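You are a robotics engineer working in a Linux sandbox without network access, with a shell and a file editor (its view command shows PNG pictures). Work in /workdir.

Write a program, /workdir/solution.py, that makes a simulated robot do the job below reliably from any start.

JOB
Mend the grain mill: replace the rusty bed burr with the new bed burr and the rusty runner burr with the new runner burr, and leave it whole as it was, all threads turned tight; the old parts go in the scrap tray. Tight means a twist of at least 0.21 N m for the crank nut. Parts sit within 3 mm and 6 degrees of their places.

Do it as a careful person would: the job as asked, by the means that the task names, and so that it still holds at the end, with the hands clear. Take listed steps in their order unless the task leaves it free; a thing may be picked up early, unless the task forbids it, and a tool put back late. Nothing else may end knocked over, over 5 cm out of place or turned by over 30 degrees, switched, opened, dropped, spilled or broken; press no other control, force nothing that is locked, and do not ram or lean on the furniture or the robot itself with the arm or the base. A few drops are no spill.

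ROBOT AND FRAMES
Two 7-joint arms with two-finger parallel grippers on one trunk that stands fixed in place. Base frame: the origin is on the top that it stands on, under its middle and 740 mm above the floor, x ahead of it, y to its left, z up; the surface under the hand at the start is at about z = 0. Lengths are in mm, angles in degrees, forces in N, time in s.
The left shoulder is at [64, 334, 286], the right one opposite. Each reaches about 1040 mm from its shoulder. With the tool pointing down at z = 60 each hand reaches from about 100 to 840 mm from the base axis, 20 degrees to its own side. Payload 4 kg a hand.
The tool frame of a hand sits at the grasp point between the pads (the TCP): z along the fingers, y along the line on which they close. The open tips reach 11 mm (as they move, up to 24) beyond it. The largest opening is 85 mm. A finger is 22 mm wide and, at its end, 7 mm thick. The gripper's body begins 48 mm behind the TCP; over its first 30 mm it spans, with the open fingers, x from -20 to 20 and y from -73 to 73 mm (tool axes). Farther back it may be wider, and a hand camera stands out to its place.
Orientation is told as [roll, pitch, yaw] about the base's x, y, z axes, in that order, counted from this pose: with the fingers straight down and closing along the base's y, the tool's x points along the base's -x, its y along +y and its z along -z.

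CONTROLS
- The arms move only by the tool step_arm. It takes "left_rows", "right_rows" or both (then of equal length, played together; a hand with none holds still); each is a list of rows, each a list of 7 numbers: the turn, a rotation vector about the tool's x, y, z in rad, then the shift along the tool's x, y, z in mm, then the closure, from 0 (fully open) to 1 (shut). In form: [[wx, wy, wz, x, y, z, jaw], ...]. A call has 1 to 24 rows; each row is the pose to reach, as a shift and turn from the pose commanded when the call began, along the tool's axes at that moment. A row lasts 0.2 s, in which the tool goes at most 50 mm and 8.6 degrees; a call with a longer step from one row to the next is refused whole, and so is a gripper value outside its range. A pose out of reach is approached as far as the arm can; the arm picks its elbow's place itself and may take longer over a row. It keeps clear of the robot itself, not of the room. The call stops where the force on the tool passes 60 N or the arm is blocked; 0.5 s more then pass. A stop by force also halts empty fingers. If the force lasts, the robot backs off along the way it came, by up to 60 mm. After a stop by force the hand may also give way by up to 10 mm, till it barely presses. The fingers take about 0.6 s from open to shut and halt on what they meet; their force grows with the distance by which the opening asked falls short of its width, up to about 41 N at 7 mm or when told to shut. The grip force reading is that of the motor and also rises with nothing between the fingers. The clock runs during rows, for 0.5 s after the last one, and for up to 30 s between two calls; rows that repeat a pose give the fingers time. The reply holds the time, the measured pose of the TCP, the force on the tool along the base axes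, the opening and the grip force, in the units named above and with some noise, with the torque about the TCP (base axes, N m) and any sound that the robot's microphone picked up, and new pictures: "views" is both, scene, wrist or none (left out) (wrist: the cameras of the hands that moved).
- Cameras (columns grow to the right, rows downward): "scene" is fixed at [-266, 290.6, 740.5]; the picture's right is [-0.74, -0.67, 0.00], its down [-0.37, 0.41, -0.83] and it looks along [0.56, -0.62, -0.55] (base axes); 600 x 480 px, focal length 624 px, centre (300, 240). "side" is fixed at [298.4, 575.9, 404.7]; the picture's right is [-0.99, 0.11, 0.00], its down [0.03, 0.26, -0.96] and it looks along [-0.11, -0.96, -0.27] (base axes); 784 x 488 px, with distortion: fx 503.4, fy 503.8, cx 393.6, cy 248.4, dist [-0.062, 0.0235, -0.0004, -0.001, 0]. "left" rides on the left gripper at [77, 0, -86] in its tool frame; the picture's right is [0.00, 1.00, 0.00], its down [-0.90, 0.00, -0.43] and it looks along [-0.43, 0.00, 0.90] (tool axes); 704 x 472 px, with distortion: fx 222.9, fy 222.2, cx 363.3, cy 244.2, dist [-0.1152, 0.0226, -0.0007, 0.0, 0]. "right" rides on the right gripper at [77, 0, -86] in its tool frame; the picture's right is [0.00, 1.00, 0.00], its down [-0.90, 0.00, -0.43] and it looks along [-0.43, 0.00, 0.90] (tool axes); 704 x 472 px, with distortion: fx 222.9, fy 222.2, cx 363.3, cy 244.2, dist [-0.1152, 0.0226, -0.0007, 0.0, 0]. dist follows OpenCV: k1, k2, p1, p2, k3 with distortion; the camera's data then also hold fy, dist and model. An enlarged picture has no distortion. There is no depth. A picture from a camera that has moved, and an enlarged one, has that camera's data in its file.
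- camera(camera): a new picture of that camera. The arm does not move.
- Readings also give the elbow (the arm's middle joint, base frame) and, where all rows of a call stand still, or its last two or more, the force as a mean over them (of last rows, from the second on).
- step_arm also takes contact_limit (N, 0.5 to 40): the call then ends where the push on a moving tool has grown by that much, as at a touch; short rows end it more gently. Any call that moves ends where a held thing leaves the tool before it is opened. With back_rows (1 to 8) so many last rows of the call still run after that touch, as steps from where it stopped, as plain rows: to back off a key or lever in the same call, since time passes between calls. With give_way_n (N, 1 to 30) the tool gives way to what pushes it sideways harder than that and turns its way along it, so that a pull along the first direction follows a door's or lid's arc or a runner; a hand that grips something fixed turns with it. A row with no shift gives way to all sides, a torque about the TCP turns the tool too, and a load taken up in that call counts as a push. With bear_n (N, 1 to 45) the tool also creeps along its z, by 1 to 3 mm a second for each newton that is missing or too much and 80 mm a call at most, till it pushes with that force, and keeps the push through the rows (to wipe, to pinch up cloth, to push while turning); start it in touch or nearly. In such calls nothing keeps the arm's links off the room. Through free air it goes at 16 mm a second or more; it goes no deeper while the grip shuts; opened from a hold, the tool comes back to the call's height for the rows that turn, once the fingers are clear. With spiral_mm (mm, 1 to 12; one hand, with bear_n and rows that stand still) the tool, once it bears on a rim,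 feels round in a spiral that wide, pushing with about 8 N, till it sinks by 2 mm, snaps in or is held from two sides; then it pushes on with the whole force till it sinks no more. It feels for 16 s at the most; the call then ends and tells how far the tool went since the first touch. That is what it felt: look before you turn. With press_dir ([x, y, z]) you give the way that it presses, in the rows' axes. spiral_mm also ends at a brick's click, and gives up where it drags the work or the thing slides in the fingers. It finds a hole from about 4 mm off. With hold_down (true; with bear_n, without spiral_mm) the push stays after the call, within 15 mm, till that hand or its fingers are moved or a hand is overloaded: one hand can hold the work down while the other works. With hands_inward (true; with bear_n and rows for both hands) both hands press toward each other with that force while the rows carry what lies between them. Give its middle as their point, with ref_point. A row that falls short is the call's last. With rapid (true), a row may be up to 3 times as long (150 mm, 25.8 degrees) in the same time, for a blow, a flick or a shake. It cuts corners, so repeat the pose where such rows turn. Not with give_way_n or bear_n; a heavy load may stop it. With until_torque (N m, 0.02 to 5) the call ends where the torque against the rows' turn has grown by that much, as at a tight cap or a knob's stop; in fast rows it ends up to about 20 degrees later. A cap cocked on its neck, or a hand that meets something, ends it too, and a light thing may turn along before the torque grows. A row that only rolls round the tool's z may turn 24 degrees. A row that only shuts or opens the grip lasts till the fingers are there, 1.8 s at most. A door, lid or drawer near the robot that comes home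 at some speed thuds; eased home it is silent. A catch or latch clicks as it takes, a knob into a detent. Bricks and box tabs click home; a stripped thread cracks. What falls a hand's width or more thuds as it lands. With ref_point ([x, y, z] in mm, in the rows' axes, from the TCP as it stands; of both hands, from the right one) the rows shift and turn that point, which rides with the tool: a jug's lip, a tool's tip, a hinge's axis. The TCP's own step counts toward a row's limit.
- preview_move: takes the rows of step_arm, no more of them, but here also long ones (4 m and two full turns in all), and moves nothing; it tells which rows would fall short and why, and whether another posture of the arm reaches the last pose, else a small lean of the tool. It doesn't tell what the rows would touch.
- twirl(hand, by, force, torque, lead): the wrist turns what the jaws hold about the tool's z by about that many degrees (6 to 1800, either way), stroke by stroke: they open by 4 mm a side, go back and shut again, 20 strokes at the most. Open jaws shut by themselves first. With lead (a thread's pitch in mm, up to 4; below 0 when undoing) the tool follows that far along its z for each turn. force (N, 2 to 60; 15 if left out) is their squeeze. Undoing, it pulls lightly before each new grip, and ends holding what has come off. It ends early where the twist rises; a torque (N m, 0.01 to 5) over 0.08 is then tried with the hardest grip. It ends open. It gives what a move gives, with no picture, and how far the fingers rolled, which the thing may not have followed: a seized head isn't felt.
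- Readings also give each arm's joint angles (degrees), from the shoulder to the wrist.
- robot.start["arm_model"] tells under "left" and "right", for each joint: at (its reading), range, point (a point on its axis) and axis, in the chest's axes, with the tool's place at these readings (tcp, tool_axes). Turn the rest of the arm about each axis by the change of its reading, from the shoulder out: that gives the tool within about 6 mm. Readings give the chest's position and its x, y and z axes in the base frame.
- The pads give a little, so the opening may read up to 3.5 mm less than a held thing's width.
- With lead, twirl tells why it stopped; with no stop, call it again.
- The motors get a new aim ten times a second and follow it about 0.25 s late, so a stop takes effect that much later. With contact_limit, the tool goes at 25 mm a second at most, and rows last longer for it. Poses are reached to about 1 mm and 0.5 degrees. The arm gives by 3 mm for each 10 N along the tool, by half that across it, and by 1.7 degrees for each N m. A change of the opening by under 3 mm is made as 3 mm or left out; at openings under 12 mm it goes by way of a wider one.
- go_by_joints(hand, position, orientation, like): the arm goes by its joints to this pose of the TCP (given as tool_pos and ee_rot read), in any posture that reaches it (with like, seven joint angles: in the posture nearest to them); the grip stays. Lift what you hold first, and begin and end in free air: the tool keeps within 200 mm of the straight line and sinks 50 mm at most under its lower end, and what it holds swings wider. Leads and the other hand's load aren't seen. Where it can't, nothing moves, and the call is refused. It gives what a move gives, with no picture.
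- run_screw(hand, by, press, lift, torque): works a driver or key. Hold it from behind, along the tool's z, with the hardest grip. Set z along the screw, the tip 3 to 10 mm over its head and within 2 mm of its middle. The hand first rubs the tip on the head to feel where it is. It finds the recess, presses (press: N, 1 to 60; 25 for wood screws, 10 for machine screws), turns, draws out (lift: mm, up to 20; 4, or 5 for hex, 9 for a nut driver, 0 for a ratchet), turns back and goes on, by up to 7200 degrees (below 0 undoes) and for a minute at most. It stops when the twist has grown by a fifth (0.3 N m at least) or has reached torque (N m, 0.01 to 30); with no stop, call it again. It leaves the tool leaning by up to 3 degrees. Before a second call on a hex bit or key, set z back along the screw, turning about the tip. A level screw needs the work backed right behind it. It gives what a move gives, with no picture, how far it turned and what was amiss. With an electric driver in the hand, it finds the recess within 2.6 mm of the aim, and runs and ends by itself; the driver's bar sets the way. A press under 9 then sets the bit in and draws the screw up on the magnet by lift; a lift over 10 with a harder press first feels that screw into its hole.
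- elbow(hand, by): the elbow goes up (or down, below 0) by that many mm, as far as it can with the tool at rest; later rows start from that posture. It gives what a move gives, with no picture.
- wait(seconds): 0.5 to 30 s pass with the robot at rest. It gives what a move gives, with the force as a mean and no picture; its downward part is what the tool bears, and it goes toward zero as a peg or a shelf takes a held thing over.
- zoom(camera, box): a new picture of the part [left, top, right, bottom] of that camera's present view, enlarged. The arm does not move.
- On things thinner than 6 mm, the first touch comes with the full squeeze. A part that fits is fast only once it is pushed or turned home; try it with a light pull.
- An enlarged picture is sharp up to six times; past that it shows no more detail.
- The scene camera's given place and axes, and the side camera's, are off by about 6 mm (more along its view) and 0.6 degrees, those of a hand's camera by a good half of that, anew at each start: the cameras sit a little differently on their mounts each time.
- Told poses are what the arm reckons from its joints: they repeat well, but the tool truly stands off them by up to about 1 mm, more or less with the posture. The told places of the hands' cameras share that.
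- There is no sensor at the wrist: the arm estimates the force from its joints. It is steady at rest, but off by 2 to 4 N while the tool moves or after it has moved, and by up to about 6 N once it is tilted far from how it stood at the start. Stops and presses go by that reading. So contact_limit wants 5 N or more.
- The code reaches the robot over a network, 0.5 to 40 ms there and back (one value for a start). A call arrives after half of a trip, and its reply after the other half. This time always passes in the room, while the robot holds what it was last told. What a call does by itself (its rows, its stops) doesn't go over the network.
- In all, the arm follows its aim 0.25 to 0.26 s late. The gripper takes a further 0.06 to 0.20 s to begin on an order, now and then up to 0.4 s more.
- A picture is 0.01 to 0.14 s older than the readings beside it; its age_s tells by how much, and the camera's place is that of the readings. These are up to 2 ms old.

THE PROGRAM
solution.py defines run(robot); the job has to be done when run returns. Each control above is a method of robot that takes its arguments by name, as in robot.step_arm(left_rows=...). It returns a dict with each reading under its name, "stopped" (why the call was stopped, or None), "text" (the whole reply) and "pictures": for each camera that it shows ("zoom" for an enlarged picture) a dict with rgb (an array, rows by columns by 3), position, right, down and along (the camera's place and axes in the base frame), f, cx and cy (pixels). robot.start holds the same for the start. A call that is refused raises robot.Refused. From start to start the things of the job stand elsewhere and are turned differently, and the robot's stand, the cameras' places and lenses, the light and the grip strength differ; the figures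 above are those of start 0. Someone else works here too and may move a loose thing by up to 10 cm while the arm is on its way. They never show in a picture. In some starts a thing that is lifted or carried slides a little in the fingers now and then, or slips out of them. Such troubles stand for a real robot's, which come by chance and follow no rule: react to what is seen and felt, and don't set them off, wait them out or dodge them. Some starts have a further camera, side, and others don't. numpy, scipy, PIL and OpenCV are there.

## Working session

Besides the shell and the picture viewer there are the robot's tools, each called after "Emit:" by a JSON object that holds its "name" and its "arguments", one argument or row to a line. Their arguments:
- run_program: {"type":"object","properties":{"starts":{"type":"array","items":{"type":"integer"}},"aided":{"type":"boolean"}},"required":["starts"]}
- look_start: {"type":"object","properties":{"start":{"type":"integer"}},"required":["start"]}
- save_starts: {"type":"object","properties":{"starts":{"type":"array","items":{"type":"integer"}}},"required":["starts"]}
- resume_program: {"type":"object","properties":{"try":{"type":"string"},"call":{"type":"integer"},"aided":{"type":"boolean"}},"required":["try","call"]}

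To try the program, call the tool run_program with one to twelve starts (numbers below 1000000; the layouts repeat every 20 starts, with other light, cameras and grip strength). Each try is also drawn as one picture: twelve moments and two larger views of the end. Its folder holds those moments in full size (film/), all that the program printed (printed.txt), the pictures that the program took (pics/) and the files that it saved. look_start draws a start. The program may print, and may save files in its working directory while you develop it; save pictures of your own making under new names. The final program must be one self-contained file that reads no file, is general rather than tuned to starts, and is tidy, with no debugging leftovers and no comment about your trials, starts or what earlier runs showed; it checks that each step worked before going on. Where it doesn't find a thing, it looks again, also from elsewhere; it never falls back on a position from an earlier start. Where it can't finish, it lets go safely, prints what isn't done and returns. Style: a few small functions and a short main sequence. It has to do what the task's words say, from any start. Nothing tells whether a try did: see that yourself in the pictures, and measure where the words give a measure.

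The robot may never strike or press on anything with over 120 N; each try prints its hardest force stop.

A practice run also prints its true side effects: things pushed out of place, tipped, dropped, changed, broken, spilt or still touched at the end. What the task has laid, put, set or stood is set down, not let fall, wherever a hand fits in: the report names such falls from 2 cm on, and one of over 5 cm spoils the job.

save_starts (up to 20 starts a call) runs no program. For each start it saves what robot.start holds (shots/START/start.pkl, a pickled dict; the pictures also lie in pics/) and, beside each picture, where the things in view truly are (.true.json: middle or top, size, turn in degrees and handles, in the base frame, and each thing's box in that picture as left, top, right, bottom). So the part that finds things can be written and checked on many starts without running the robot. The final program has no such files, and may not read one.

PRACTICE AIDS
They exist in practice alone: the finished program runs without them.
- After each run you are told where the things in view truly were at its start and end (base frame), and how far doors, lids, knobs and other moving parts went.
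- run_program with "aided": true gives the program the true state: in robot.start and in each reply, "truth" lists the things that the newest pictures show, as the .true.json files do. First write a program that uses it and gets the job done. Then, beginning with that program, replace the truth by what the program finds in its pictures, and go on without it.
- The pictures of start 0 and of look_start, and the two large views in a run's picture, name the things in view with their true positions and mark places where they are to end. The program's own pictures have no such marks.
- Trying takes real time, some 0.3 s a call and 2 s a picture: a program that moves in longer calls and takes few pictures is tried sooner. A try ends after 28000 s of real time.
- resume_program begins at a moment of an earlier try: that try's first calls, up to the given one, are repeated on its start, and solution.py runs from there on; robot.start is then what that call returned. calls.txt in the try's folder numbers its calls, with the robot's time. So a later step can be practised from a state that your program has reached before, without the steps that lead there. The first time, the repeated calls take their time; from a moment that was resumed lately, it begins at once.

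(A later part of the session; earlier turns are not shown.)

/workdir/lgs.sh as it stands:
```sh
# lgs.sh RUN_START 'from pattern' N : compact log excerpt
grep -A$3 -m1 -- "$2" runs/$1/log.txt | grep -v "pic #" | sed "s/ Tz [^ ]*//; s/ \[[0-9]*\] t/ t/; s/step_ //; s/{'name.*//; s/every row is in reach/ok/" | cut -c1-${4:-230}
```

```bash
cd /workdir && for a in "128|===== take_off crank after" "130|is not where it was put" "136|MISHAP the crank nut slipped" "136|MISHAP the rusty runner burr slipped" "121|MISHAP the new runner"; do s=${a%%|*}; p=${a#*|}; echo "### $s $p"; grep -A400 -m1 -- "$p" runs/016_start$s/log.txt | awk 'NR>1 && /=====|FOUND|WRONG/ {print substr($0,1,100); exit} /^  #/ {n=$1} /^likely|^examined|^free fits/ {sub(/\{.name.*/,""); print n, substr($0,1,190)}'; done
```

```text
### 128 ===== take_off crank after
#122 likely crank 0.52 [ 70. 142.  11.] TRUE (139.3 -33.0 156.0 y-89 l18)
#131 free fits 0.042 0.14 (71.9 136.8 19.2 y-102.1 l129.8) 0.041 0.13 (74.1 145.3 15.0 y-3.7 l90.0) 0.042 0.14 (71.8 136.4 18.6 y-100.0 l123.1)
#131 examined crank 0.14 [ 70. 142.  11.] (71.9 136.8 19.2 y-102.1 l129.8) middle [ 57. 138.   6.] 
#131 likely crank 0.52 [208. -52.  11.] TRUE (139.3 -33.0 156.0 y-89 l18)
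#140 free fits 0.112 0.22 (209.4 -58.1 14.3 y89.4 l73.1) 0.094 0.20 (198.5 -65.4 19.0 y90.6 l120.3) 0.126 0.23 (209.2 -57.7 13.2 y84.1 l59.9)
#140 examined crank 0.22 [208. -52.  11.] (209.4 -58.1 14.3 y89.4 l73.1) middle [190. -57.  20.] 
#146 likely crank 0.80 [ 80. -15. 171.] TRUE (139.3 -33.0 156.0 y-89 l18)
#156 free fits 0.030 0.12 (65.6 -6.3 174.3 y1.7 l73.1) 0.076 0.17 (60.0 -18.2 175.0 y-0.1 l90.0) 0.050 0.14 (64.2 5.7 176.4 y173.3 l106.0)
#156 examined crank 0.17 [ 80. -15. 171.] (60.0 -18.2 175.0 y-0.1 l90.0) middle [ 60. -38. 175.] 
#156 likely crank 0.79 [168.   5.  92.] TRUE (139.3 -33.0 156.0 y-89 l18)
#165 free fits 0.062 0.16 (144.9 -5.8 170.4 y-7.8 l90.0) 0.023 0.11 (168.8 -27.5 170.4 y83.5 l90.0) 0.098 0.21 (144.1 -6.5 168.3 y170.0 l89.5)
#165 examined crank 0.21 [168.   5.  92.] (144.1 -6.5 168.3 y170.0 l89.5) middle [140. -26. 168.] 
#171 likely crank 0.74 [ 228. -402.   11.] TRUE (139.3 -33.0 156.0 y-89 l18)
#180 free fits 0.171 0.28 (220.5 -415.2 15.0 y-175.5 l90.0) 0.127 0.24 (218.1 -406.4 14.3 y-177.3 l73.1) 0.274 0.43 (218.7 -418.9 17.6 y178.9 l111.0)
#180 examined crank 0.43 [ 228. -402.   11.] (218.7 -418.9 17.6 y178.9 l111.0) middle [ 218. -400.   10.] 
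WRONG crank err 363.5 lean err 93.0 (218.7 -418.9 18.3 y178.9 l111.0) {'name': 'mill crank', 'centre
### 130 is not where it was put
#242 likely new bed burr 0.29 [390. 112.  11.] TRUE (274.0 23.0 23.0 y100 l90)
#248 likely new bed burr 0.63 [ 35. 390.  11.] TRUE (274.0 23.0 23.0 y100 l90)
#248 likely new bed burr 0.52 [690. 145.  11.] TRUE (274.0 23.0 23.0 y100 l90)
#304 free fits 0.003 0.08 (684.6 128.9 29.0 y83.1 l91.0) 0.003 0.08 (672.5 129.9 28.9 y-96.0 l90.0) 0.007 0.09 (672.9 136.9 36.8 y-85.8 l78.8)
#304 examined new bed burr 0.09 [690. 145.  11.] (672.9 136.9 36.8 y-85.8 l78.8) middle [679. 137.  38.] 
#310 likely new bed burr 0.70 [ 15. 412.  11.] TRUE (274.0 23.0 23.0 y100 l90)
#328 free fits 0.020 0.10 (29.9 378.6 29.0 y-100.9 l91.0) 0.014 0.10 (18.3 383.9 29.0 y-99.3 l90.0) 0.026 0.11 (29.9 380.4 44.7 y-100.5 l91.2)
#328 examined new bed burr 0.11 [ 15. 412.  11.] (29.9 380.4 44.7 y-100.5 l91.2) middle [ 24. 382.  45.] 
#328 likely new bed burr 0.67 [390.  95.  11.] TRUE (274.0 23.0 23.0 y100 l90)
#338 free fits 0.033 0.12 (385.2 88.9 28.9 y54.5 l90.0) 0.029 0.12 (375.3 95.5 28.9 y-125.7 l90.0) 0.054 0.15 (381.9 84.3 35.7 y54.7 l90.3)
#338 examined new bed burr 0.15 [390.  95.  11.] (381.9 84.3 35.7 y54.7 l90.3) middle [377.  88.  36.] 
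#344 likely new bed burr 0.60 [440. 338.  11.] TRUE (274.0 23.0 23.0 y100 l90)
#354 free fits 0.005 0.09 (413.3 312.3 28.9 y-58.7 l90.0) 0.006 0.09 (432.6 304.4 28.9 y-60.4 l90.8) -0.001 0.08 (414.8 339.3 35.1 y-26.9 l119.9)
#354 examined new bed burr 0.09 [440. 338.  11.] (432.6 304.4 28.9 y-60.4 l90.8) middle [427. 301.  29.] 
#354 likely new bed burr 0.59 [ 328. -222.   11.] TRUE (274.0 23.0 23.0 y100 l90)
#364 free fits 0.028 0.12 (304.3 -196.9 28.9 y-88.2 l90.8) 0.026 0.11 (316.2 -205.9 29.0 y-89.8 l90.0) 0.052 0.14 (300.0 -197.6 30.5 y-61.1 l100.3)
#364 examined new bed burr 0.14 [ 328. -222.   11.] (300.0 -197.6 30.5 y-61.1 l100.3) middle [ 306. -198.   29.] 
#370 likely new bed burr 0.73 [ 328. -452.   11.] TRUE (274.0 23.0 23.0 y100 l90)
#381 free fits 0.177 0.30 (332.4 -470.5 28.9 y-90.2 l90.8) 0.168 0.29 (344.6 -472.3 28.9 y88.4 l90.8) 0.234 0.37 (333.8 -469.9 31.9 y-70.9 l98.2)
#381 examined new bed burr 0.37 [ 328. -452.   11.] (333.8 -469.9 31.9 y-70.9 l98.2) middle [ 340. -470.   31.] 
WRONG new bed burr err 497.3 lean err 8.2 (345.7 -469.9 28.6 y109.1 l81.8) {'name': 'new bed burr', 
### 136 MISHAP the crank nut slipped
#88 likely crank nut 0.12 [252.  48.  94.] TRUE (44.0 42.0 0.5 y-49 l180)
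#95 likely crank nut 0.78 [45. 45. 12.] TRUE (44.0 42.0 0.5 y-49 l180)
#105 free fits 0.389 0.57 (43.2 40.6 15.0 y136.8 l180.0) 0.260 0.48 (43.0 40.6 0.0 y-61.8 l0.0) 0.393 0.57 (43.6 40.3 13.7 y134.5 l178.6)
#105 examined crank nut 0.57 [45. 45. 12.] (43.2 40.6 15.0 y136.8 l180.0) middle [43. 41.  8.] 
#105 likely crank nut 0.12 [252.  48.  94.] TRUE (44.0 42.0 0.5 y-49 l180)
#111 likely crank nut 0.62 [485. 485.  12.] TRUE (44.0 42.0 0.5 y-49 l180)
#122 free fits 0.034 0.12 (520.8 500.9 14.6 y-119.0 l90.0) 0.025 0.12 (507.9 508.9 14.6 y-119.7 l90.0) 0.081 0.19 (504.2 482.3 18.8 y159.5 l68.1)
#122 examined crank nut 0.19 [485. 485.  12.] (504.2 482.3 18.8 y159.5 l68.1) middle [501. 489.  22.] 
#122 likely crank nut 0.44 [438. 585.  12.] TRUE (44.0 42.0 0.5 y-49 l180)
#132 free fits 0.015 0.10 (444.4 538.1 6.5 y130.2 l40.5) 0.002 0.08 (450.3 547.8 14.6 y152.2 l90.0) 0.055 0.16 (463.3 556.6 39.2 y-178.5 l115.8)
#132 examined crank nut 0.16 [438. 585.  12.] (463.3 556.6 39.2 y-178.5 l115.8) middle [458. 561.  36.] 
#138 likely crank nut 0.42 [460. 502.  12.] TRUE (44.0 42.0 0.5 y-49 l180)
#147 free fits 0.079 0.20 (471.1 507.8 14.6 y134.0 l90.0) 0.094 0.20 (458.6 498.8 14.6 y-45.1 l90.0) 0.112 0.22 (459.5 497.9 13.5 y-49.3 l88.0)
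#147 examined crank nut 0.22 [460. 502.  12.] (459.5 497.9 13.5 y-49.3 l88.0) middle [465. 503.  14.] 
#147 likely crank nut 0.41 [435. 550.  12.] TRUE (44.0 42.0 0.5 y-49 l180)
#157 free fits 0.044 0.14 (447.8 525.4 14.6 y-80.9 l90.0) 0.037 0.13 (473.0 545.5 14.6 y-156.8 l90.0) 0.075 0.18 (433.8 533.0 21.1 y149.5 l75.6)
#157 examined crank nut 0.18 [435. 550.  12.] (433.8 533.0 21.1 y149.5 l75.6) middle [436. 540.  23.] 
#163 likely crank nut 0.47 [735. 158.  12.] TRUE (44.0 42.0 0.5 y-49 l180)
#174 free fits -0.002 0.08 (707.0 150.6 14.6 y-87.3 l90.0) 0.026 0.12 (688.1 159.5 14.6 y92.9 l90.0) 0.055 0.16 (720.1 159.9 13.2 y-75.4 l81.5)
#174 examined crank nut 0.16 [735. 158.  12.] (720.1 159.9 13.2 y-75.4 l81.5) middle [713. 160.  14.] 
#174 likely crank nut 0.40 [518. 648.  12.] TRUE (44.0 42.0 0.5 y-49 l180)
#183 free fits 0.002 0.08 (509.5 654.6 14.6 y-1.3 l90.0) 0.001 0.08 (486.2 673.1 14.6 y-0.9 l90.0) 0.002 0.08 (506.7 654.5 13.2 y-0.9 l89.9)
#183 examined crank nut 0.08 [518. 648.  12.] (509.5 654.6 14.6 y-1.3 l90.0) middle [510. 662.  15.] 
#190 likely crank nut 0.25 [505. 620.  12.] TRUE (44.0 42.0 0.5 y-49 l180)
#199 free fits -0.010 0.06 (333.4 60.1 188.6 y141.4 l90.0) -0.009 0.07 (339.6 69.6 188.6 y-25.6 l90.0) 0.029 0.12 (341.0 76.3 162.2 y-174.3 l28.9)
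#199 examined crank nut 0.12 [339.  69. 190.] (341.0 76.3 162.2 y-174.3 l28.9) middle [340.  73. 169.] 
NOTFOUND crank nut (289.0 65.5 214.5 y50.2 l0.4) {'name': 'crank nut', 'centre': [44.0, 42.0, 8.0], 
### 136 MISHAP the rusty runner burr slipped
#304 likely rusty runner burr 0.31 [335. -20.  92.] TRUE (218.0 118.0 -15.0 y-177 l112)
#313 free fits 0.013 0.10 (294.9 -11.0 110.0 y91.1 l91.1) -0.021 0.05 (361.2 -11.6 110.0 y91.0 l91.1) 0.020 0.10 (292.6 -9.8 99.2 y96.3 l95.1)
#313 examined rusty runner burr 0.10 [335. -20.  92.] (292.6 -9.8 99.2 y96.3 l95.1) middle [326.  -9.  96.] 
#313 likely rusty runner burr 0.24 [365. -15.  92.] TRUE (218.0 118.0 -15.0 y-177 l112)
#319 likely rusty runner burr 0.36 [210. 118.  11.] TRUE (218.0 118.0 -15.0 y-177 l112)
#329 free fits 0.171 0.29 (248.8 118.2 31.4 y-88.2 l111.4) 0.007 0.09 (220.1 131.9 31.3 y3.6 l109.6) 0.160 0.28 (249.0 118.4 28.8 y-96.5 l111.8)
#329 examined rusty runner burr 0.29 [210. 118.  11.] (248.8 118.2 31.4 y-88.2 l111.4) middle [217. 117.  19.] 
#329 likely rusty runner burr 0.34 [285.  25.  11.] TRUE (218.0 118.0 -15.0 y-177 l112)
#338 free fits 0.093 0.21 (272.8 15.6 31.4 y-13.5 l111.4) 0.055 0.14 (278.3 35.2 -0.0 y-4.5 l0.0) 0.089 0.20 (267.6 15.9 40.9 y-14.8 l112.5)
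#338 examined rusty runner burr 0.21 [285.  25.  11.] (272.8 15.6 31.4 y-13.5 l111.4) middle [280.  46.  19.] 
#344 likely rusty runner burr 0.45 [372.   8.  11.] TRUE (218.0 118.0 -15.0 y-177 l112)
#353 free fits 0.070 0.16 (328.4 16.5 29.0 y93.4 l91.1) 0.056 0.15 (395.6 15.9 29.0 y-95.6 l90.0) 0.095 0.19 (328.6 17.1 27.0 y91.5 l90.6)
#353 examined rusty runner burr 0.19 [372.   8.  11.] (328.6 17.1 27.0 y91.5 l90.6) middle [363.  18.  27.] 
#353 likely rusty runner burr 0.44 [410.  62.  11.] TRUE (218.0 118.0 -15.0 y-177 l112)
#362 free fits 0.016 0.10 (408.6 56.7 31.1 y34.9 l109.7) -0.017 0.06 (387.0 52.3 29.0 y0.5 l91.1) 0.017 0.10 (409.2 56.5 32.8 y43.7 l110.6)
#362 examined rusty runner burr 0.10 [410.  62.  11.] (408.6 56.7 31.1 y34.9 l109.7) middle [406.  25.  20.] 
#368 likely rusty runner burr 0.39 [240. 122.  11.] TRUE (218.0 118.0 -15.0 y-177 l112)
#378 free fits 0.165 0.28 (248.6 118.5 31.4 y-178.4 l111.4) 0.030 0.12 (238.4 117.5 28.8 y94.6 l90.0) 0.187 0.31 (248.8 118.5 30.5 y-158.3 l111.9)
#378 examined rusty runner burr 0.28 [240. 122.  11.] (248.6 118.5 31.4 y-178.4 l111.4) middle [217. 118.  19.] 
#378 likely rusty runner burr 0.36 [310.   5.  11.] TRUE (218.0 118.0 -15.0 y-177 l112)
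#388 free fits 0.060 0.15 (329.4 16.0 28.9 y-84.2 l90.8) 0.028 0.12 (329.8 -0.8 29.0 y-85.9 l91.1) 0.075 0.17 (330.8 12.4 41.3 y-90.0 l88.7)
#388 examined rusty runner burr 0.17 [310.   5.  11.] (330.8 12.4 41.3 y-90.0 l88.7) middle [365.  13.  42.] 
#394 likely rusty runner burr 0.49 [398.  25.  11.] TRUE (218.0 118.0 -15.0 y-177 l112)
#403 free fits 0.037 0.13 (390.9 -1.1 31.1 y-150.0 l109.3) 0.000 0.08 (389.9 16.0 28.9 y-89.4 l90.8) 0.075 0.17 (395.0 -3.0 47.3 y166.1 l80.7)
#403 examined rusty runner burr 0.17 [398.  25.  11.] (395.0 -3.0 47.3 y166.1 l80.7) middle [398.  30.  53.] 
#403 likely rusty runner burr 0.44 [305. -12.  92.] TRUE (218.0 118.0 -15.0 y-177 l112)
#412 free fits -0.007 0.07 (286.2 -11.8 110.0 y-89.4 l90.0) -0.028 0.04 (297.7 -2.4 110.0 y1.3 l91.1) -0.008 0.07 (287.0 -11.1 110.2 y-91.4 l91.8)
#412 examined rusty runner burr 0.07 [305. -12.  92.] (286.2 -11.8 110.0 y-89.4 l90.0) middle [320. -11. 110.] 
#418 likely rusty runner burr 0.39 [365. -15.  92.] TRUE (218.0 118.0 -15.0 y-177 l112)
#427 free fits -0.006 0.07 (358.6 -12.1 112.1 y-102.7 l109.7) -0.023 0.05 (353.7 -2.8 112.1 y163.7 l109.3) -0.001 0.08 (352.2 -11.5 108.2 y-106.3 l117.4)
#427 examined rusty runner burr 0.08 [365. -15.  92.] (352.2 -11.5 108.2 y-106.3 l117.4) middle [322.  -8.  93.] 
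#427 likely rusty runner burr 0.34 [270.  52.  11.] TRUE (218.0 118.0 -15.0 y-177 l112)
#437 free fits 0.016 0.10 (289.2 58.2 28.8 y0.8 l90.0) 0.007 0.09 (288.7 74.6 28.8 y179.9 l90.0) 0.030 0.12 (289.0 57.2 28.8 y-0.6 l91.1)
#437 examined rusty runner burr 0.12 [270.  52.  11.] (289.0 57.2 28.8 y-0.6 l91.1) middle [289.  91.  28.] 
#446 free fits -0.018 0.06 (343.4 63.8 104.0 y-62.4 l0.0) -0.013 0.06 (330.3 42.9 135.4 y-31.5 l111.4) 0.065 0.15 (337.8 70.6 92.0 y82.5 l28.1)
#446 examined rusty runner burr 0.15 [339.  69. 118.] (337.8 70.6 92.0 y82.5 l28.1) middle [349.  60. 122.] 
NOTFOUND rusty runner burr (319.7 -126.1 182.0 y-71.2 l0.4) {'name': 'rusty runner burr', 'centre': 
### 121 MISHAP the new runner
#372 likely new runner burr 0.56 [ 310. -102.  171.] TRUE (449.0 -34.0 -15.0 y-22 l112)
#381 free fits 0.025 0.11 (313.0 -127.9 160.0 y64.2 l0.0) 0.033 0.12 (321.6 -124.1 191.1 y87.6 l110.6) 0.025 0.11 (334.0 -94.5 165.5 y130.4 l43.4)
#381 examined new runner burr 0.12 [ 310. -102.  171.] (321.6 -124.1 191.1 y87.6 l110.6) middle [ 353. -124.  179.] 
#381 likely new runner burr 0.52 [ 228. -195.  171.] TRUE (449.0 -34.0 -15.0 y-22 l112)
#390 free fits 0.045 0.14 (240.8 -151.8 188.9 y0.8 l90.8) 0.033 0.12 (260.3 -215.0 188.9 y176.8 l90.8) 0.044 0.13 (251.8 -152.7 198.0 y-0.1 l93.9)
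#390 examined new runner burr 0.14 [ 228. -195.  171.] (240.8 -151.8 188.9 y0.8 l90.8) middle [ 241. -186.  188.] 
#396 likely new runner burr 0.75 [ 285. -388.   11.] TRUE (449.0 -34.0 -15.0 y-22 l112)
#405 free fits 0.152 0.24 (287.2 -392.3 29.0 y-179.6 l91.1) 0.085 0.19 (280.7 -411.4 31.1 y-66.4 l109.3) 0.160 0.25 (287.5 -391.9 34.1 y176.9 l93.1)
#405 examined new runner burr 0.24 [ 285. -388.   11.] (287.2 -392.3 29.0 y-179.6 l91.1) middle [ 286. -358.   28.] 
#405 likely new runner burr 0.73 [ 352. -165.   11.] TRUE (449.0 -34.0 -15.0 y-22 l112)
#415 free fits 0.018 0.10 (306.8 -160.5 31.1 y64.3 l109.3) 0.014 0.10 (358.7 -154.9 31.1 y149.5 l109.7) 0.020 0.10 (306.1 -159.9 28.8 y79.8 l109.0)
#415 examined new runner burr 0.10 [ 352. -165.   11.] (306.8 -160.5 31.1 y64.3 l109.3) middle [ 339. -162.   20.] 
#421 likely new runner burr 0.68 [  5. 440.  11.] TRUE (449.0 -34.0 -15.0 y-22 l112)
#431 free fits -0.022 0.05 (7.4 409.7 31.4 y-2.2 l111.4) -0.001 0.08 (20.7 451.5 28.9 y-86.2 l90.8) 0.010 0.09 (22.8 448.5 51.2 y-83.4 l94.2)
#431 examined new runner burr 0.09 [  5. 440.  11.] (22.8 448.5 51.2 y-83.4 l94.2) middle [ 57. 450.  49.] 
#431 likely new runner burr 0.63 [ 18. 412.  11.] TRUE (449.0 -34.0 -15.0 y-22 l112)
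#442 free fits 0.016 0.10 (24.3 413.4 29.0 y-179.5 l91.1) 0.023 0.11 (12.8 373.0 31.1 y80.7 l110.6) 0.036 0.13 (14.7 370.2 30.0 y78.0 l109.8)
#442 examined new runner burr 0.13 [ 18. 412.  11.] (14.7 370.2 30.0 y78.0 l109.8) middle [ 47. 369.  18.] 
#448 likely new runner burr 0.75 [430. 128.  11.] TRUE (449.0 -34.0 -15.0 y-22 l112)
#458 free fits 0.054 0.14 (417.2 139.2 0.0 y-45.5 l0.0) 0.015 0.10 (418.9 137.3 31.1 y125.7 l110.6) 0.034 0.12 (423.3 159.4 10.2 y81.1 l23.1)
#458 examined new runner burr 0.14 [430. 128.  11.] (417.2 139.2 0.0 y-45.5 l0.0) middle [417. 139.  34.] 
#458 likely new runner burr 0.66 [492. 288.  11.] TRUE (449.0 -34.0 -15.0 y-22 l112)
#467 free fits 0.014 0.10 (473.2 319.8 31.1 y114.8 l110.6) 0.019 0.10 (463.6 327.1 31.4 y-55.9 l111.4) 0.027 0.11 (455.2 341.6 29.8 y-39.2 l113.2)
#467 examined new runner burr 0.11 [492. 288.  11.] (455.2 341.6 29.8 y-39.2 l113.2) middle [441. 314.  16.] 
#474 likely new runner burr 0.72 [ 285. -418.   11.] TRUE (449.0 -34.0 -15.0 y-22 l112)
#483 free fits 0.077 0.17 (281.3 -394.0 31.1 y166.4 l109.3) 0.082 0.19 (280.9 -406.4 31.1 y160.2 l110.6) 0.087 0.20 (284.1 -403.7 40.4 y154.8 l109.8)
#483 examined new runner burr 0.19 [ 285. -418.   11.] (280.9 -406.4 31.1 y160.2 l110.6) middle [ 313. -406.   19.] 
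#483 likely new runner burr 0.69 [ 355. -195.   11.] TRUE (449.0 -34.0 -15.0 y-22 l112)
#492 free fits 0.002 0.08 (360.1 -198.1 31.4 y-85.3 l111.4) 0.001 0.08 (308.3 -183.8 31.1 y68.8 l109.3) 0.013 0.10 (359.6 -205.0 31.3 y-161.8 l98.5)
#492 examined new runner burr 0.10 [ 355. -195.   11.] (359.6 -205.0 31.3 y-161.8 l98.5) middle [ 359. -171.   26.] 
NOTFOUND new runner burr (313.9 -24.4 162.6 y-15.6 l0.0) {'name': 'new runner burr', 'centre': [449.
```

```bash
cd /workdir && python3 - <<'EOF'
import cv2,numpy as np,glob
fs=['016_start136/e107','016_start121/e177','016_start128/e100','016_start134/e389','016_start122/e292']
rows=[]
for f in fs:
    c=sorted(glob.glob('runs/'+f[:-3]+'*.jpg'),key=lambda g:abs(int(g[-7:-4])-int(f[-3:]))); c=[x for x in c if '/e' in x][0]
    im=cv2.imread(c); im=cv2.resize(im,(int(im.shape[1]*.75),300)); rows.append(np.pad(im,((0,0),(0,max(0,1100-im.shape[1])),(0,0)))[:,:1100])
cv2.imwrite('tmp/v1.png',np.vstack(rows))
EOF
sh lgs.sh 016_start130 "FOUND new bed" 60 200 | grep -v "^preview\|^travel" | head -48
```

```text
FOUND new bed burr err 1.0 lean err 0.0 (187.0 1.9 12.0 y-171.9 l180.0) 
plan new bed burr left grips 108 pairs 34
try 19.5 [-67. 352.  23.  86. -45.   0.] [-58. 373.  37.  49.  42. -27.]
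  #214 t392.9 l 8  p [195.6, 4.6, 102.2] r [0.3, -45.0, -162.4] F [1.1, 0.8, 0.3] w 74.4 gf 0.0 q [37, 42, 0, 110, -40, 64, -24]  
sight new bed burr 0.61 (187.6 3.1 12.0 y-171.8 l180.0) TRUE (186.0 2.0 0.0 y-172 l180)
  #216 t395.1 l 1  p [196.2, 6.6, 103.9] r [-0.3, -45.1, -161.4] F [1.1, 0.0, -0.1] w 74.4 gf 0.0 q [37, 41, 1, 110, -40, 65, -24]  
  #217 t399.0 l 17 contact_limit=8 p [196.6, 5.5, 22.6] r [0.0, -44.5, -161.6] F [0.9, 0.5, -0.9] w 74.4 gf 0.0 q [36, 52, 0, 110, -44, 56, -17]  
  #218 t400.4 l 2  p [196.8, 5.5, 22.8] r [0.1, -44.5, -161.7] F [0.9, 0.4, 0.3] w 57.6 gf 39.0 q [36, 52, 0, 110, -44, 56, -17]  
  #219 t401.3 l 2  p [197.2, 5.6, 52.5] r [0.0, -44.4, -161.6] F [1.8, 0.4, -2.9] w 57.6 gf 39.8 q [37, 48, 0, 110, -42, 59, -19]  
try 13.2 [-58. 374.  38.  49.  42. -27.]
  #221 t406.6 l 22  p [259.2, 14.5, 122.0] r [-27.2, 41.9, 170.6] F [-0.6, -0.3, -3.2] w 57.6 gf 39.5 q [107, 42, 25, 111, 32, 55, -112]  
  #222 t407.6 l 2  p [259.6, 13.6, 78.1] r [-26.8, 42.1, 171.3] F [-0.3, 0.1, -2.3] w 57.6 gf 40.3 q [105, 48, 21, 111, 34, 51, -117]  
  #223 t410.1 l 10 contact_limit=6 p [259.1, 13.2, 40.1] r [-26.7, 42.0, 171.3] F [-0.8, -1.6, -0.3] w 57.6 gf 39.6 q [103, 53, 18, 110, 37, 49, -123] stopped in row 10 (left hand): the force on the t
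set down at (269.1 18.2 31.1 y100.5 l90.2) short 2.2
  #224 t411.3 l 2  p [259.0, 13.7, 40.1] r [-27.2, 42.4, 171.0] F [0.1, -1.1, -1.2] w 74.0 gf 0.1 q [103, 53, 18, 110, 37, 49, -123]  
  #225 t412.6 l 4  p [258.6, 14.3, 109.6] r [-27.1, 42.3, 171.0] F [-0.1, 0.0, -1.1] w 74.0 gf 0.0 q [103, 43, 18, 111, 36, 56, -117]  
sight new bed burr 0.41 (269.6 22.7 29.0 y100.1 l90.0) TRUE (274.0 23.0 23.0 y100 l90)
try 47.0 [-55. 337. 250.   0.   0.   0.]
  #228 t417.5 l 14  p [253.0, 51.9, 250.9] r [0.1, -0.1, 124.7] F [1.0, 0.2, -1.3] w 84.8 gf 0.0 q [44, 8, -11, 108, 1, 63, -1]  
try 45.7 [-72. 254. 250. -69.   0.   0.]
  #231 t420.5 l 12  p [139.1, 89.7, 249.5] r [-0.1, -0.3, 39.8] F [1.3, -1.8, -0.7] w 84.8 gf 0.2 q [47, -3, -22, 120, -1, 62, 70]  
try 45.5 [-39. 254. 250.  69.   0.   0.]
  #234 t425.6 l 22  p [254.0, 166.2, 248.9] r [0.0, -0.3, -157.3] F [-0.9, -1.3, -1.1] w 84.8 gf 0.1 q [25, -2, -13, 120, -1, 62, -60]  
  #235 t426.4 l 1  p [257.8, 171.0, 250.3] r [0.0, 0.1, -150.6] F [1.1, -1.6, -0.7] w 84.8 gf 0.1 q [24, -3, -12, 120, 0, 62, -66]  
free fits 0.186 0.31 (280.0 25.6 28.9 y102.1 l90.8) 0.192 0.32 (268.4 22.1 28.9 y-80.1 l90.8) 0.194 0.32 (268.7 22.1 28.4 y-80.6 l92.6)
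examined new bed burr 0.32 [275.  20.  29.] (268.4 22.1 28.9 y-80.1 l90.8) middle [274.  23.  29.] 
MISHAP the new bed burr is not where it was put
try 47.0 [-56. 335. 250.   0.   0.   0.]
  #239 t441.7 l 12  p [246.6, 52.0, 250.5] r [-0.2, 0.0, 123.7] F [1.1, 0.5, -1.1] w 84.8 gf 0.1 q [34, 8, -25, 108, 4, 63, -4]  
try 45.4 [-73. 251. 250. -68.   0.   0.]
  #242 t444.7 l 12  p [133.9, 90.0, 249.7] r [0.0, 0.1, 39.0] F [2.3, -0.9, -0.9] w 84.8 gf 0.1 q [35, -3, -34, 120, -2, 62, 72]  
likely new bed burr 0.29 [390. 112.  11.] TRUE (274.0 23.0 23.0 y100 l90)
try 32.0 [-70. 501. 250.   0.   0.   0.]
  #245 t448.5 l 10  p [228.3, -141.9, 249.3] r [0.4, -0.1, 109.8] F [-0.4, 0.4, -0.6] w 84.8 gf 0.0 q [57, 30, -20, 78, 10, 73, -8]  
try 30.4 [-80. 413. 250. -75.   0.   0.]
  #248 t451.6 l 12  p [128.9, -76.5, 250.0] r [-0.3, -0.4, 24.4] F [2.8, -0.9, -1.9] w 84.8 gf 0.0 q [49, 23, -44, 95, 17, 68, 57]  
likely new bed burr 0.63 [ 35. 390.  11.] TRUE (274.0 23.0 23.0 y100 l90)
try 47.0 [ 33. 142. 250.  80.   0.   0.]
try 46.9 [-168.  142.  250.  -80.    0.    0.]
```

View /workdir/tmp/v1.png

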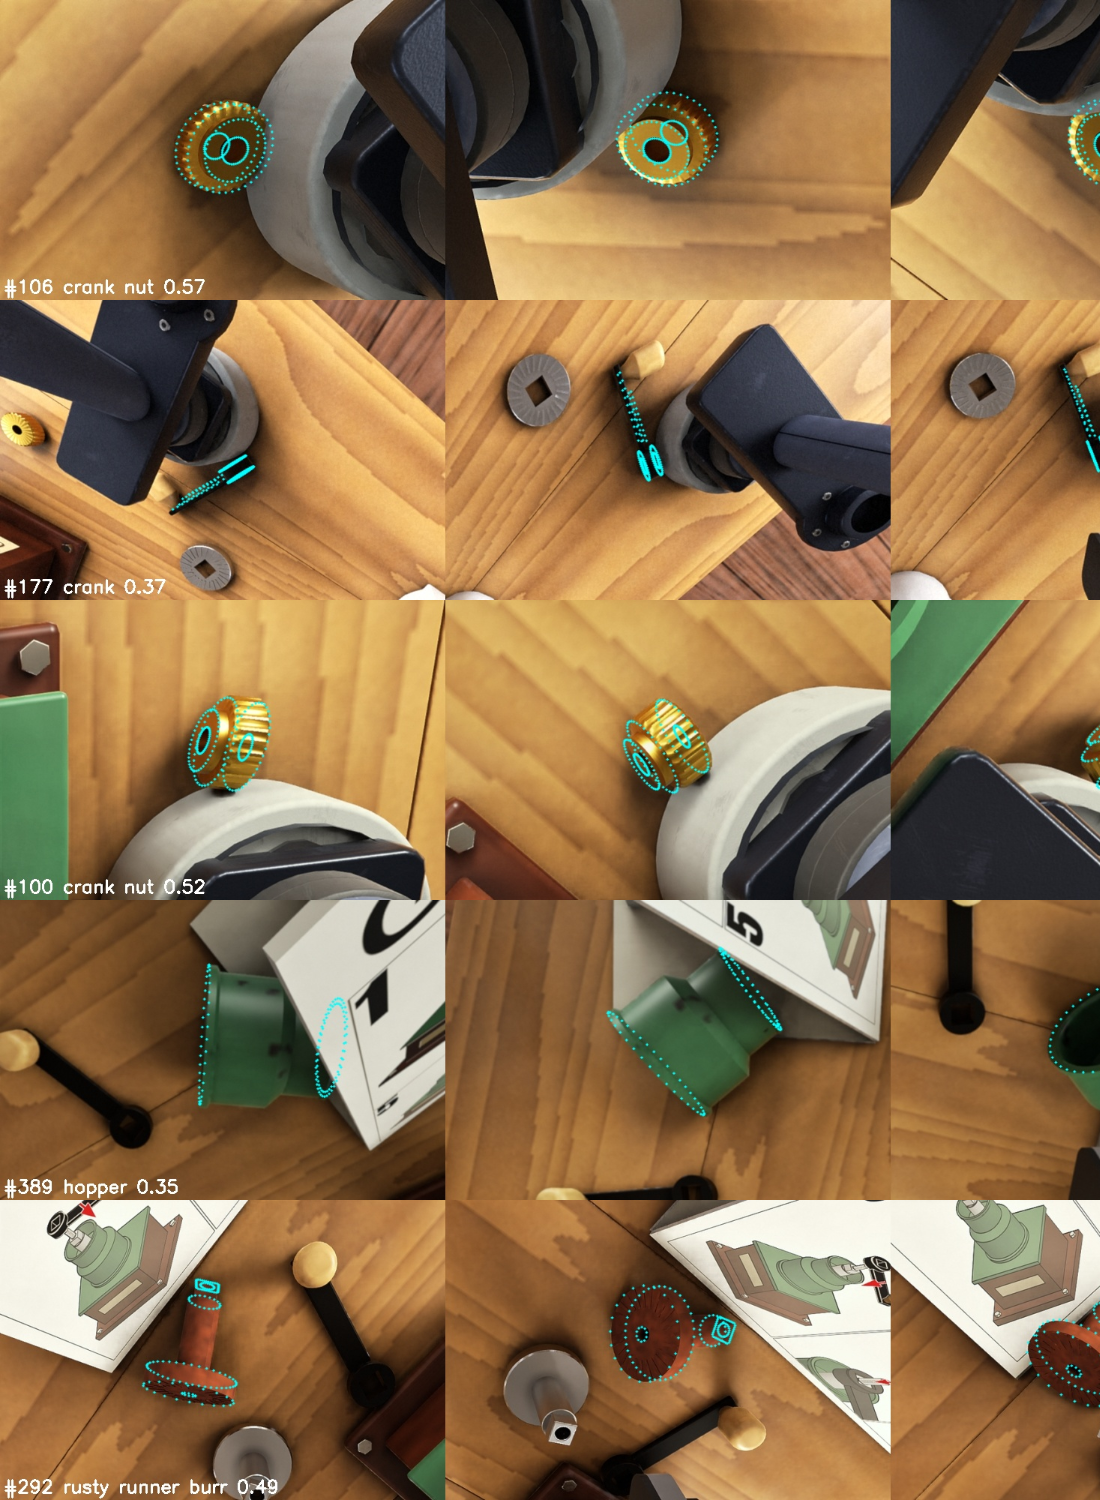

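```bash
cd /workdir && sh lgs.sh 016_start134 "WRONG new bed" 140 170 | grep -v "^preview\|^travel\|^  #.*[0-9] *$\|^free" | cut -c1-170 | head -60; echo ======; sh lgs.sh 016_start127 "FOUND rusty runner" 200 170 | grep -v "^travel\|^  #.*[0-9] *$\|^free\|preview [0-9]* ok" | head -50
```

```text
WRONG new bed burr err 113.7 lean err 180.0 (186.5 103.0 12.0 y141.9 l180.0) 
plan new bed burr left grips 2 pairs 6
try 10.1 [-61. 261.  22. -57.  -9.   0.] [ -2. 541.  31. -40.  77.  48.]
  #196 t356.3 l 21  p [185.5, 100.6, 102.8] r [-0.1, -9.1, 61.8] F [0.1, -0.5, 1.9] w 74.1 gf 0.0 q [45, 22, -30, 131, 28, 39, 20]  
sight new bed burr 0.62 (185.9 102.3 12.0 y142.1 l180.0) TRUE (249.0 198.0 0.0 y-146 l0)
  #198 t358.2 l 1  p [185.6, 100.7, 103.2] r [-0.2, -9.0, 61.8] F [0.2, -0.3, 1.7] w 74.1 gf 0.0 q [44, 22, -30, 131, 28, 39, 20]  
  #199 t362.2 l 17 contact_limit=8 p [183.9, 100.0, 21.5] r [0.0, -9.1, 62.3] F [0.7, 0.8, 2.1] w 74.1 gf 0.0 q [57, 35, -16, 135, 44, 23, 3]  
  #200 t362.9 l 1  p [185.5, 100.6, 22.8] r [-0.1, -9.1, 62.3] F [1.0, 0.7, 0.7] w 74.1 gf 0.2 q [56, 35, -16, 135, 44, 23, 4]  
  #201 t364.2 l 2  p [185.5, 100.7, 22.7] r [-0.1, -9.1, 61.8] F [0.2, 0.8, 2.1] w 57.7 gf 39.1 q [56, 35, -16, 135, 44, 23, 4]  
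  #202 t365.2 l 2  p [185.2, 101.4, 52.7] r [-0.1, -9.0, 61.9] F [0.0, 1.4, -2.1] w 57.7 gf 39.4 q [51, 30, -23, 134, 38, 29, 10]  
try 6.9 [ -2. 541.  31. -41.  77.  47.]
  #204 t371.0 l 22  p [553.4, 240.0, 155.9] r [40.7, 64.4, 126.5] F [-3.0, 0.4, -1.1] w 57.7 gf 37.7 q [-43, 70, -46, 78, -22, 71, 104]  
  #205 t373.1 l 8  p [599.8, 311.1, 70.4] r [48.6, 76.4, 137.8] F [-3.7, 0.8, -2.9] w 57.7 gf 37.2 q [-45, 89, -46, 58, -21, 83, 114]  
  #206 t375.2 l elbow 0  p [599.7, 311.1, 70.8] r [48.3, 76.3, 137.4] F [-3.4, 1.9, -3.1] w 57.7 gf 37.7 q [-31, 80, -8, 59, -54, 97, 131]  left hand out of reach, approa
  #207 t377.3 l 10 contact_limit=6 p [600.2, 311.7, 40.9] r [47.6, 76.7, 136.7] F [-3.7, 1.6, -1.4] w 57.7 gf 37.0 q [-31, 84, -9, 56, -53, 96, 132] stopped in row 8 (lef
set down at (599.9 301.0 39.3 y179.8 l89.9) short 10.3
  #208 t378.6 l 3  p [600.2, 311.7, 81.2] r [47.8, 76.7, 137.0] F [-3.1, 0.5, -3.3] w 57.7 gf 37.1 q [-32, 79, -10, 59, -53, 96, 131]  
MISHAP something lies where the new bed burr was to go
try 3.5 [ 11. 545.  31. -35.  77.  47.]
  #210 t399.2 l 13  p [594.6, 435.8, 69.4] r [46.5, 76.8, 156.0] F [-5.6, 0.1, -1.8] w 57.7 gf 37.2 q [-45, 77, -6, 67, -60, 91, 136]  
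  #211 t401.5 l 10 contact_limit=6 p [594.3, 435.5, 39.9] r [45.2, 76.5, 154.9] F [-4.6, 1.1, -0.7] w 57.7 gf 37.8 q [-45, 81, -6, 66, -59, 90, 138] stopped in row 9 (lef
set down at (597.8 425.4 38.2 y-159.7 l90.5) short 9.3
  #212 t402.7 l 3  p [594.2, 435.6, 79.2] r [47.2, 76.8, 156.3] F [-4.1, 2.0, -3.7] w 57.7 gf 37.6 q [-46, 77, -7, 68, -59, 91, 136]  
MISHAP something lies where the new bed burr was to go
try 4.5 [ -2. 446.  31. -61.  77.  47.]
  #214 t420.6 l 14  p [506.2, 310.5, 70.5] r [46.6, 76.8, 116.0] F [-3.3, -0.7, -0.5] w 57.7 gf 37.7 q [-29, 80, -10, 59, -38, 106, 137]  
  #215 t422.9 l 10 contact_limit=6 p [505.6, 310.9, 40.3] r [46.0, 76.6, 115.6] F [-2.9, 1.1, -0.6] w 57.7 gf 37.4 q [-30, 84, -10, 57, -38, 105, 138] stopped in row 9 (l
set down at (501.8 300.9 38.7 y160.2 l90.3) short 9.7
  #216 t424.0 l 3  p [505.6, 311.4, 80.0] r [47.9, 76.7, 117.3] F [-3.0, 0.1, -1.9] w 57.7 gf 36.8 q [-30, 79, -11, 60, -38, 106, 136]  
MISHAP something lies where the new bed burr was to go
try 3.1 [ 20. 591.  31. -24.  77.  47.]
  #218 t441.6 l 18  p [614.8, 532.5, 71.0] r [47.2, 76.6, 176.5] F [-4.9, 1.3, -0.7] w 57.7 gf 37.1 q [-54, 76, -7, 72, -69, 83, 137]  
  #219 t444.3 l 10 contact_limit=6 p [615.3, 532.7, 31.3] r [48.2, 76.9, 177.3] F [-6.1, 1.3, 0.0] w 57.7 gf 37.3 q [-54, 81, -7, 68, -68, 83, 139] stopped in row 10 (lef
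set down at (622.0 524.3 29.8 y-140.2 l89.7) short 0.7
  #220 t445.4 l 2  p [615.3, 532.7, 31.3] r [48.2, 76.9, 177.3] F [-5.7, 1.3, 0.4] w 74.4 gf 0.0 q [-54, 81, -7, 68, -68, 83, 139]  
  #221 t446.7 l 4  p [614.7, 532.3, 101.6] r [46.9, 76.5, 176.1] F [-5.6, 2.8, -1.8] w 74.4 gf 0.1 q [-55, 72, -8, 74, -68, 83, 135]  
sight new bed burr 0.33 (629.9 524.6 29.0 y-140.9 l90.0) TRUE (634.0 519.0 23.0 y-141 l90)
try 47.0 [ 19. 556. 250.   0.   0.   0.]
  #224 t452.1 l 16  p [586.6, 507.6, 249.9] r [0.0, 0.2, -161.1] F [1.0, -1.0, 1.5] w 85.2 gf 0.0 q [4, 41, 47, 67, -29, 83, 20]  
  #225 t454.0 l elbow 0  p [586.3, 508.0, 249.6] r [0.1, 0.1, -161.2] F [0.5, 0.4, 0.5] w 85.2 gf 0.1 q [-11, 36, 15, 66, -9, 78, 6]  left hand out of reach, approached a
try 45.8 [ 18. 405. 250. -44.  20.   0.]
  #228 t456.1 l 7  p [447.1, 452.5, 249.9] r [-0.1, 20.2, 153.4] F [1.1, 0.6, 0.2] w 85.2 gf 0.0 q [-36, 9, -6, 111, -20, 49, 68]  
try 45.3 [  4. 558. 250. -30.   0.   0.]
  #231 t458.0 l 6  p [615.9, 367.3, 249.3] r [0.1, -0.2, 153.8] F [-0.7, 0.2, 1.0] w 85.2 gf 0.1 q [-5, 36, -3, 65, 2, 78, 28]  
examined new bed burr 0.37 [625. 520.  29.] (637.9 515.2 29.0 y-141.2 l91.0) middle [634. 520.  29.] 
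teeth [(91, 1.5), (89, np.float32(7.1))]
  #233 t474.0 l 13  p [271.9, 542.8, 449.2] r [0.3, 0.0, -135.0] F [1.4, -0.8, 0.6] w 85.2 gf 0.0 q [-29, -1, 15, 82, 0, 99, 0]  
  #234 t475.4 l go_by 0  p [271.9, 542.4, 450.1] r [0.2, 0.0, -135.2] F [1.3, -0.8, -1.8] w 85.2 gf 0.1 q [-29, -1, 15, 82, 0, 99, 0]  
plan new bed burr left grips 53 pairs 66
try 19.5 [ 17. 608.  37. -40. -47. -35.] [-82. 537.  24. -78.  36.  -0.]
try 14.7 [ 17. 609.  38. -55. -43. -18.] [-15. 585.  23. -75.  45.   0.]
  #239 t479.8 l 17  p [629.3, 496.0, 113.6] r [-17.8, -42.9, 141.6] F [1.9, 0.8, 2.3] w 74.4 gf 0.0 q [4, 65, 4, 49, 35, 90, 36]  
sight new bed burr 0.36 (630.8 524.6 29.0 y35.6 l89.0) TRUE (634.0 519.0 23.0 y-141 l90)
  #241 t481.9 l 1  p [628.7, 493.5, 113.5] r [-17.7, -42.5, 138.4] F [1.8, 0.4, 1.8] w 74.4 gf 0.0 q [5, 63, 4, 53, 36, 86, 36]  
  #242 t485.7 l 16 contact_limit=8 p [641.9, 505.7, 38.4] r [-17.7, -42.6, 137.9] F [1.8, -0.3, 3.1] w 74.4 gf 0.1 q [4, 71, 4, 49, 36, 82, 34]  
  #243 t486.8 l 2  p [642.2, 505.6, 38.0] r [-17.7, -42.5, 137.9] F [2.3, -1.0, 2.3] w 58.0 gf 38.3 q [4, 71, 4, 49, 36, 82, 34]  
  #244 t487.7 l 2  p [642.4, 505.3, 67.8] r [-17.6, -42.5, 137.9] F [2.8, -0.4, -1.8] w 58.0 gf 38.7 q [4, 68, 4, 50, 36, 84, 36]  
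try 8.5 [-15. 585.  22. -75.  45.  -0.]
  #246 t493.5 l 22  p [625.3, 178.5, 128.6] r [-0.3, 44.8, 90.0] F [-2.5, 0.6, -1.8] w 58.0 gf 38.4 q [-31, 62, -51, 77, -1, 52, 91]  
  #247 t494.6 l 3  p [624.2, 178.9, 61.9] r [-0.7, 45.5, 89.3] F [-2.3, 1.3, -1.0] w 58.0 gf 37.9 q [-31, 69, -50, 78, 0, 47, 95]  
======
FOUND rusty runner burr err 5.6 lean err 0.6 (307.3 -472.1 31.4 y174.1 l111.4) 
  #312 t665.4 l 22  p [510.4, 307.7, 371.5] r [-0.1, 8.5, -164.8] F [0.6, 0.0, 0.9] w 85.3 gf 0.0 q [26, 13, 28, 81, -4, 78, -13]  
  #313 t669.7 l 15  p [273.0, 542.4, 450.8] r [-0.2, 0.0, -134.9] F [-0.4, -0.7, 0.1] w 85.3 gf 0.0 q [1, -3, 44, 82, 2, 99, -2]  
  #314 t672.6 l go_by 0  p [272.4, 542.4, 450.2] r [-0.1, 0.0, -135.0] F [-0.2, -0.5, 0.0] w 85.3 gf 0.1 q [-28, -1, 16, 82, 0, 99, 0]  
plan rusty runner burr right grips 13 pairs 2
try 8.2 [-34. 292.  35. -56. -48. -14.] [ 41. 733.  17. -61.  63.   0.]
  #317 t677.0 r 12  p [290.7, -488.6, 112.9] r [-13.9, -47.8, 90.9] F [0.8, -0.9, 3.2] w 74.5 gf 0.0 q [-66, 41, 1, 113, -31, 70, -4]  
sight rusty runner burr 0.13 (310.8 -475.8 31.4 y-178.7 l111.4) TRUE (307.0 -501.0 -11.0 y77 l112)
  #319 t679.3 r 1  p [290.5, -490.3, 113.7] r [-13.9, -47.8, 90.9] F [0.6, -0.8, 2.7] w 74.5 gf 0.1 q [-66, 41, 1, 112, -31, 70, -4]  
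  #320 t683.0 r 16 contact_limit=8 p [304.1, -490.9, 34.8] r [-13.9, -47.9, 90.5] F [1.3, -2.9, 2.0] w 74.5 gf 0.1 q [-66, 53, 0, 111, -35, 61, 0]  
  #321 t684.5 r 2  p [304.4, -491.1, 35.7] r [-14.4, -47.9, 91.0] F [3.9, -1.7, 5.5] w 57.5 gf 36.8 q [-66, 53, 0, 111, -35, 61, 0]  
  #322 t685.5 r 2  p [304.2, -490.5, 64.9] r [-13.9, -47.8, 90.5] F [0.1, -1.0, 0.7] w 57.1 gf 36.2 q [-65, 48, 0, 112, -34, 64, -1]  
try 6.3 [ 41. 733.  16. -61.  63.  -0.]
  #324 t694.6 r 22  p [366.5, -116.1, 268.9] r [-3.5, -10.6, 157.4] F [-2.0, -0.6, -1.4] w 57.1 gf 36.5 q [7, 15, -24, 97, -4, 71, -52]  
  #325 t699.6 r 22  p [614.8, 148.5, 122.9] r [0.2, 62.5, 160.2] F [1.3, -1.2, -1.4] w 57.1 gf 36.7 q [63, 67, 3, 58, 68, 67, -119]  
  #326 t700.8 r 3  p [614.7, 148.7, 57.0] r [-0.7, 63.4, 160.1] F [0.6, -1.3, -0.3] w 57.1 gf 36.8 q [64, 73, 3, 57, 70, 65, -125]  
  #327 t703.2 r 10 contact_limit=6 p [615.0, 148.2, 21.6] r [0.6, 62.9, 160.6] F [2.1, -0.6, -0.9] w 57.1 gf 36.3 q [64, 78, 3, 54, 69, 65, -125] stopped in row 10 (right
set down at (625.3 144.4 5.3 y-120.3 l0.3) short 5.3
  #328 t704.8 r 2  p [615.0, 148.2, 21.6] r [0.6, 62.9, 160.6] F [2.3, -1.0, 1.6] w 74.8 gf 0.0 q [64, 78, 3, 54, 69, 65, -125]  
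  #329 t706.2 r 4  p [614.7, 147.8, 91.2] r [0.6, 62.9, 160.6] F [1.7, -0.8, 0.6] w 74.8 gf 0.1 q [64, 70, 3, 57, 68, 66, -121]  
sight rusty runner burr 0.38 (623.5 142.7 0.0 y-119.5 l0.0) TRUE (623.0 145.0 0.0 y-30 l0)
  #331 t714.5 r 22  p [425.0, -262.9, 343.9] r [-0.5, -0.2, 169.5] F [1.3, 1.8, 1.0] w 74.8 gf 0.0 q [-9, 9, -23, 90, 3, 81, -24]  
  #332 t719.5 r 19  p [33.8, -628.6, 451.5] r [0.0, 0.4, 84.9] F [-0.2, -0.3, 1.1] w 74.8 gf 0.1 q [-63, -2, 30, 82, 1, 99, -1]  
  #333 t722.1 r go_by 0  p [34.5, -629.0, 449.9] r [0.0, 0.0, 84.9] F [0.7, -0.8, 0.8] w 74.8 gf 0.0 q [-77, -1, 17, 82, 0, 99, 0]  
try 47.0 [-18. 555. 250.   0.   0.   0.]
  #335 t726.5 l 18  p [587.4, 157.7, 249.3] r [0.0, 0.0, 161.9] F [-0.4, -0.3, 0.7] w 85.3 gf 0.0 q [14, 36, -7, 66, 4, 77, -3]  
try 45.5 [-39. 400. 250.  20.  35.   0.]
  #338 t728.9 l 7  p [371.4, 80.4, 250.2] r [-0.1, 35.2, 161.7] F [0.6, -3.2, -2.1] w 85.3 gf 0.1 q [43, 0, -10, 129, 46, 27, -72]  
try 45.4 [  2. 400. 250. -20.  35.   0.]
  #341 t732.0 l 8  p [459.5, 347.4, 249.5] r [-0.1, 34.8, 162.0] F [0.1, -3.3, -1.6] w 85.3 gf 0.2 q [74, -15, 80, 131, -1, 19, 29]  
examined rusty runner burr 0.49 [625. 145.   6.] (620.5 144.3 0.0 y-122.8 l0.0) middle [621. 144.  34.] 
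plan rusty runner burr left grips 41 pairs 134
try 32.2 [-17. 588.  57. -76.  38.  -0.] [-74. 802.  61. -16.  38.  -0.]
  #345 t751.6 l 10  p [620.8, 154.4, 138.9] r [0.1, 38.0, 87.1] F [-1.7, 0.4, -1.7] w 35.7 gf 0.2 q [146, -66, 112, 78, 23, 57, 72]  
  #346 t754.2 l elbow 0  p [621.1, 154.5, 139.0] r [0.1, 38.0, 87.1] F [-1.8, -1.0, -0.6] w 35.7 gf 0.1 q [165, -50, 159, 77, -26, 59, 108]  left hand out of reach, appro
sight rusty runner burr 0.53 (621.3 144.4 0.0 y-121.0 l0.0) TRUE (623.0 145.0 0.0 y-30 l0)
  #348 t756.8 l 1  p [621.0, 155.3, 135.9] r [0.1, 38.0, 88.8] F [-2.3, -0.7, -0.8] w 35.7 gf 0.2 q [164, -49, 159, 79, -26, 57, 107]  
  #349 t760.6 l 16 contact_limit=8 p [621.1, 155.4, 57.3] r [0.1, 38.0, 89.3] F [-2.6, 0.2, -0.2] w 35.7 gf 0.0 q [156, -61, 142, 81, -7, 45, 98]  
  #350 t761.9 l 2  p [621.8, 155.1, 57.0] r [0.1, 38.0, 89.3] F [-2.3, -0.9, -0.7] w 20.7 gf 43.6 q [156, -61, 142, 81, -7, 45, 98]  
  #351 t762.8 l 2  p [621.2, 155.2, 86.7] r [0.1, 37.9, 89.3] F [-2.6, -0.4, -4.7] w 20.7 gf 43.9 q [156, -58, 142, 81, -8, 48, 97]  
try 31.9 [-74. 802.  61. -16.  38.   0.]
preview 11 left hand would fall short: row 7, 8, 9, 10, 11 (row 7: joint 1 at its end (1 is at the shoulder); short by 5.0 mm and 0.0 degrees; another posture of the arm 
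try 29.7 [-74. 802.  61.  15.  38.   0.]
preview 12 left hand would fall short: row 8, 9, 10, 11, 12 (row 8: joint 1 at its end (1 is at the shoulder); short by 81.0 mm and 3.0 degrees; another posture of the ar
try 17.8 [-75. 801.  61. -45.  38.   0.]
preview 12 left hand would fall short: row 8, 9, 10, 11, 12 (row 8: joint 1 at its end (1 is at the shoulder); short by 84.0 mm and 3.0 degrees; another posture of the ar
try 11.6 [-74. 828.  61.  14.  38.   0.]
preview 13 left hand would fall short: row 7, 8, 9, 10, 11, 12, 13 (row 7: joint 1 at its end (1 is at the shoulder); short by 4.0 mm and 0.0 degrees; another posture of 
try 9.1 [-75. 824.  61. -15.  38.   0.]
preview 12 left hand would fall short: row 8, 9, 10, 11, 12 (row 8: joint 1 at its end (1 is at the shoulder); short by 81.0 mm and 0.0 degrees; another posture of the ar
```

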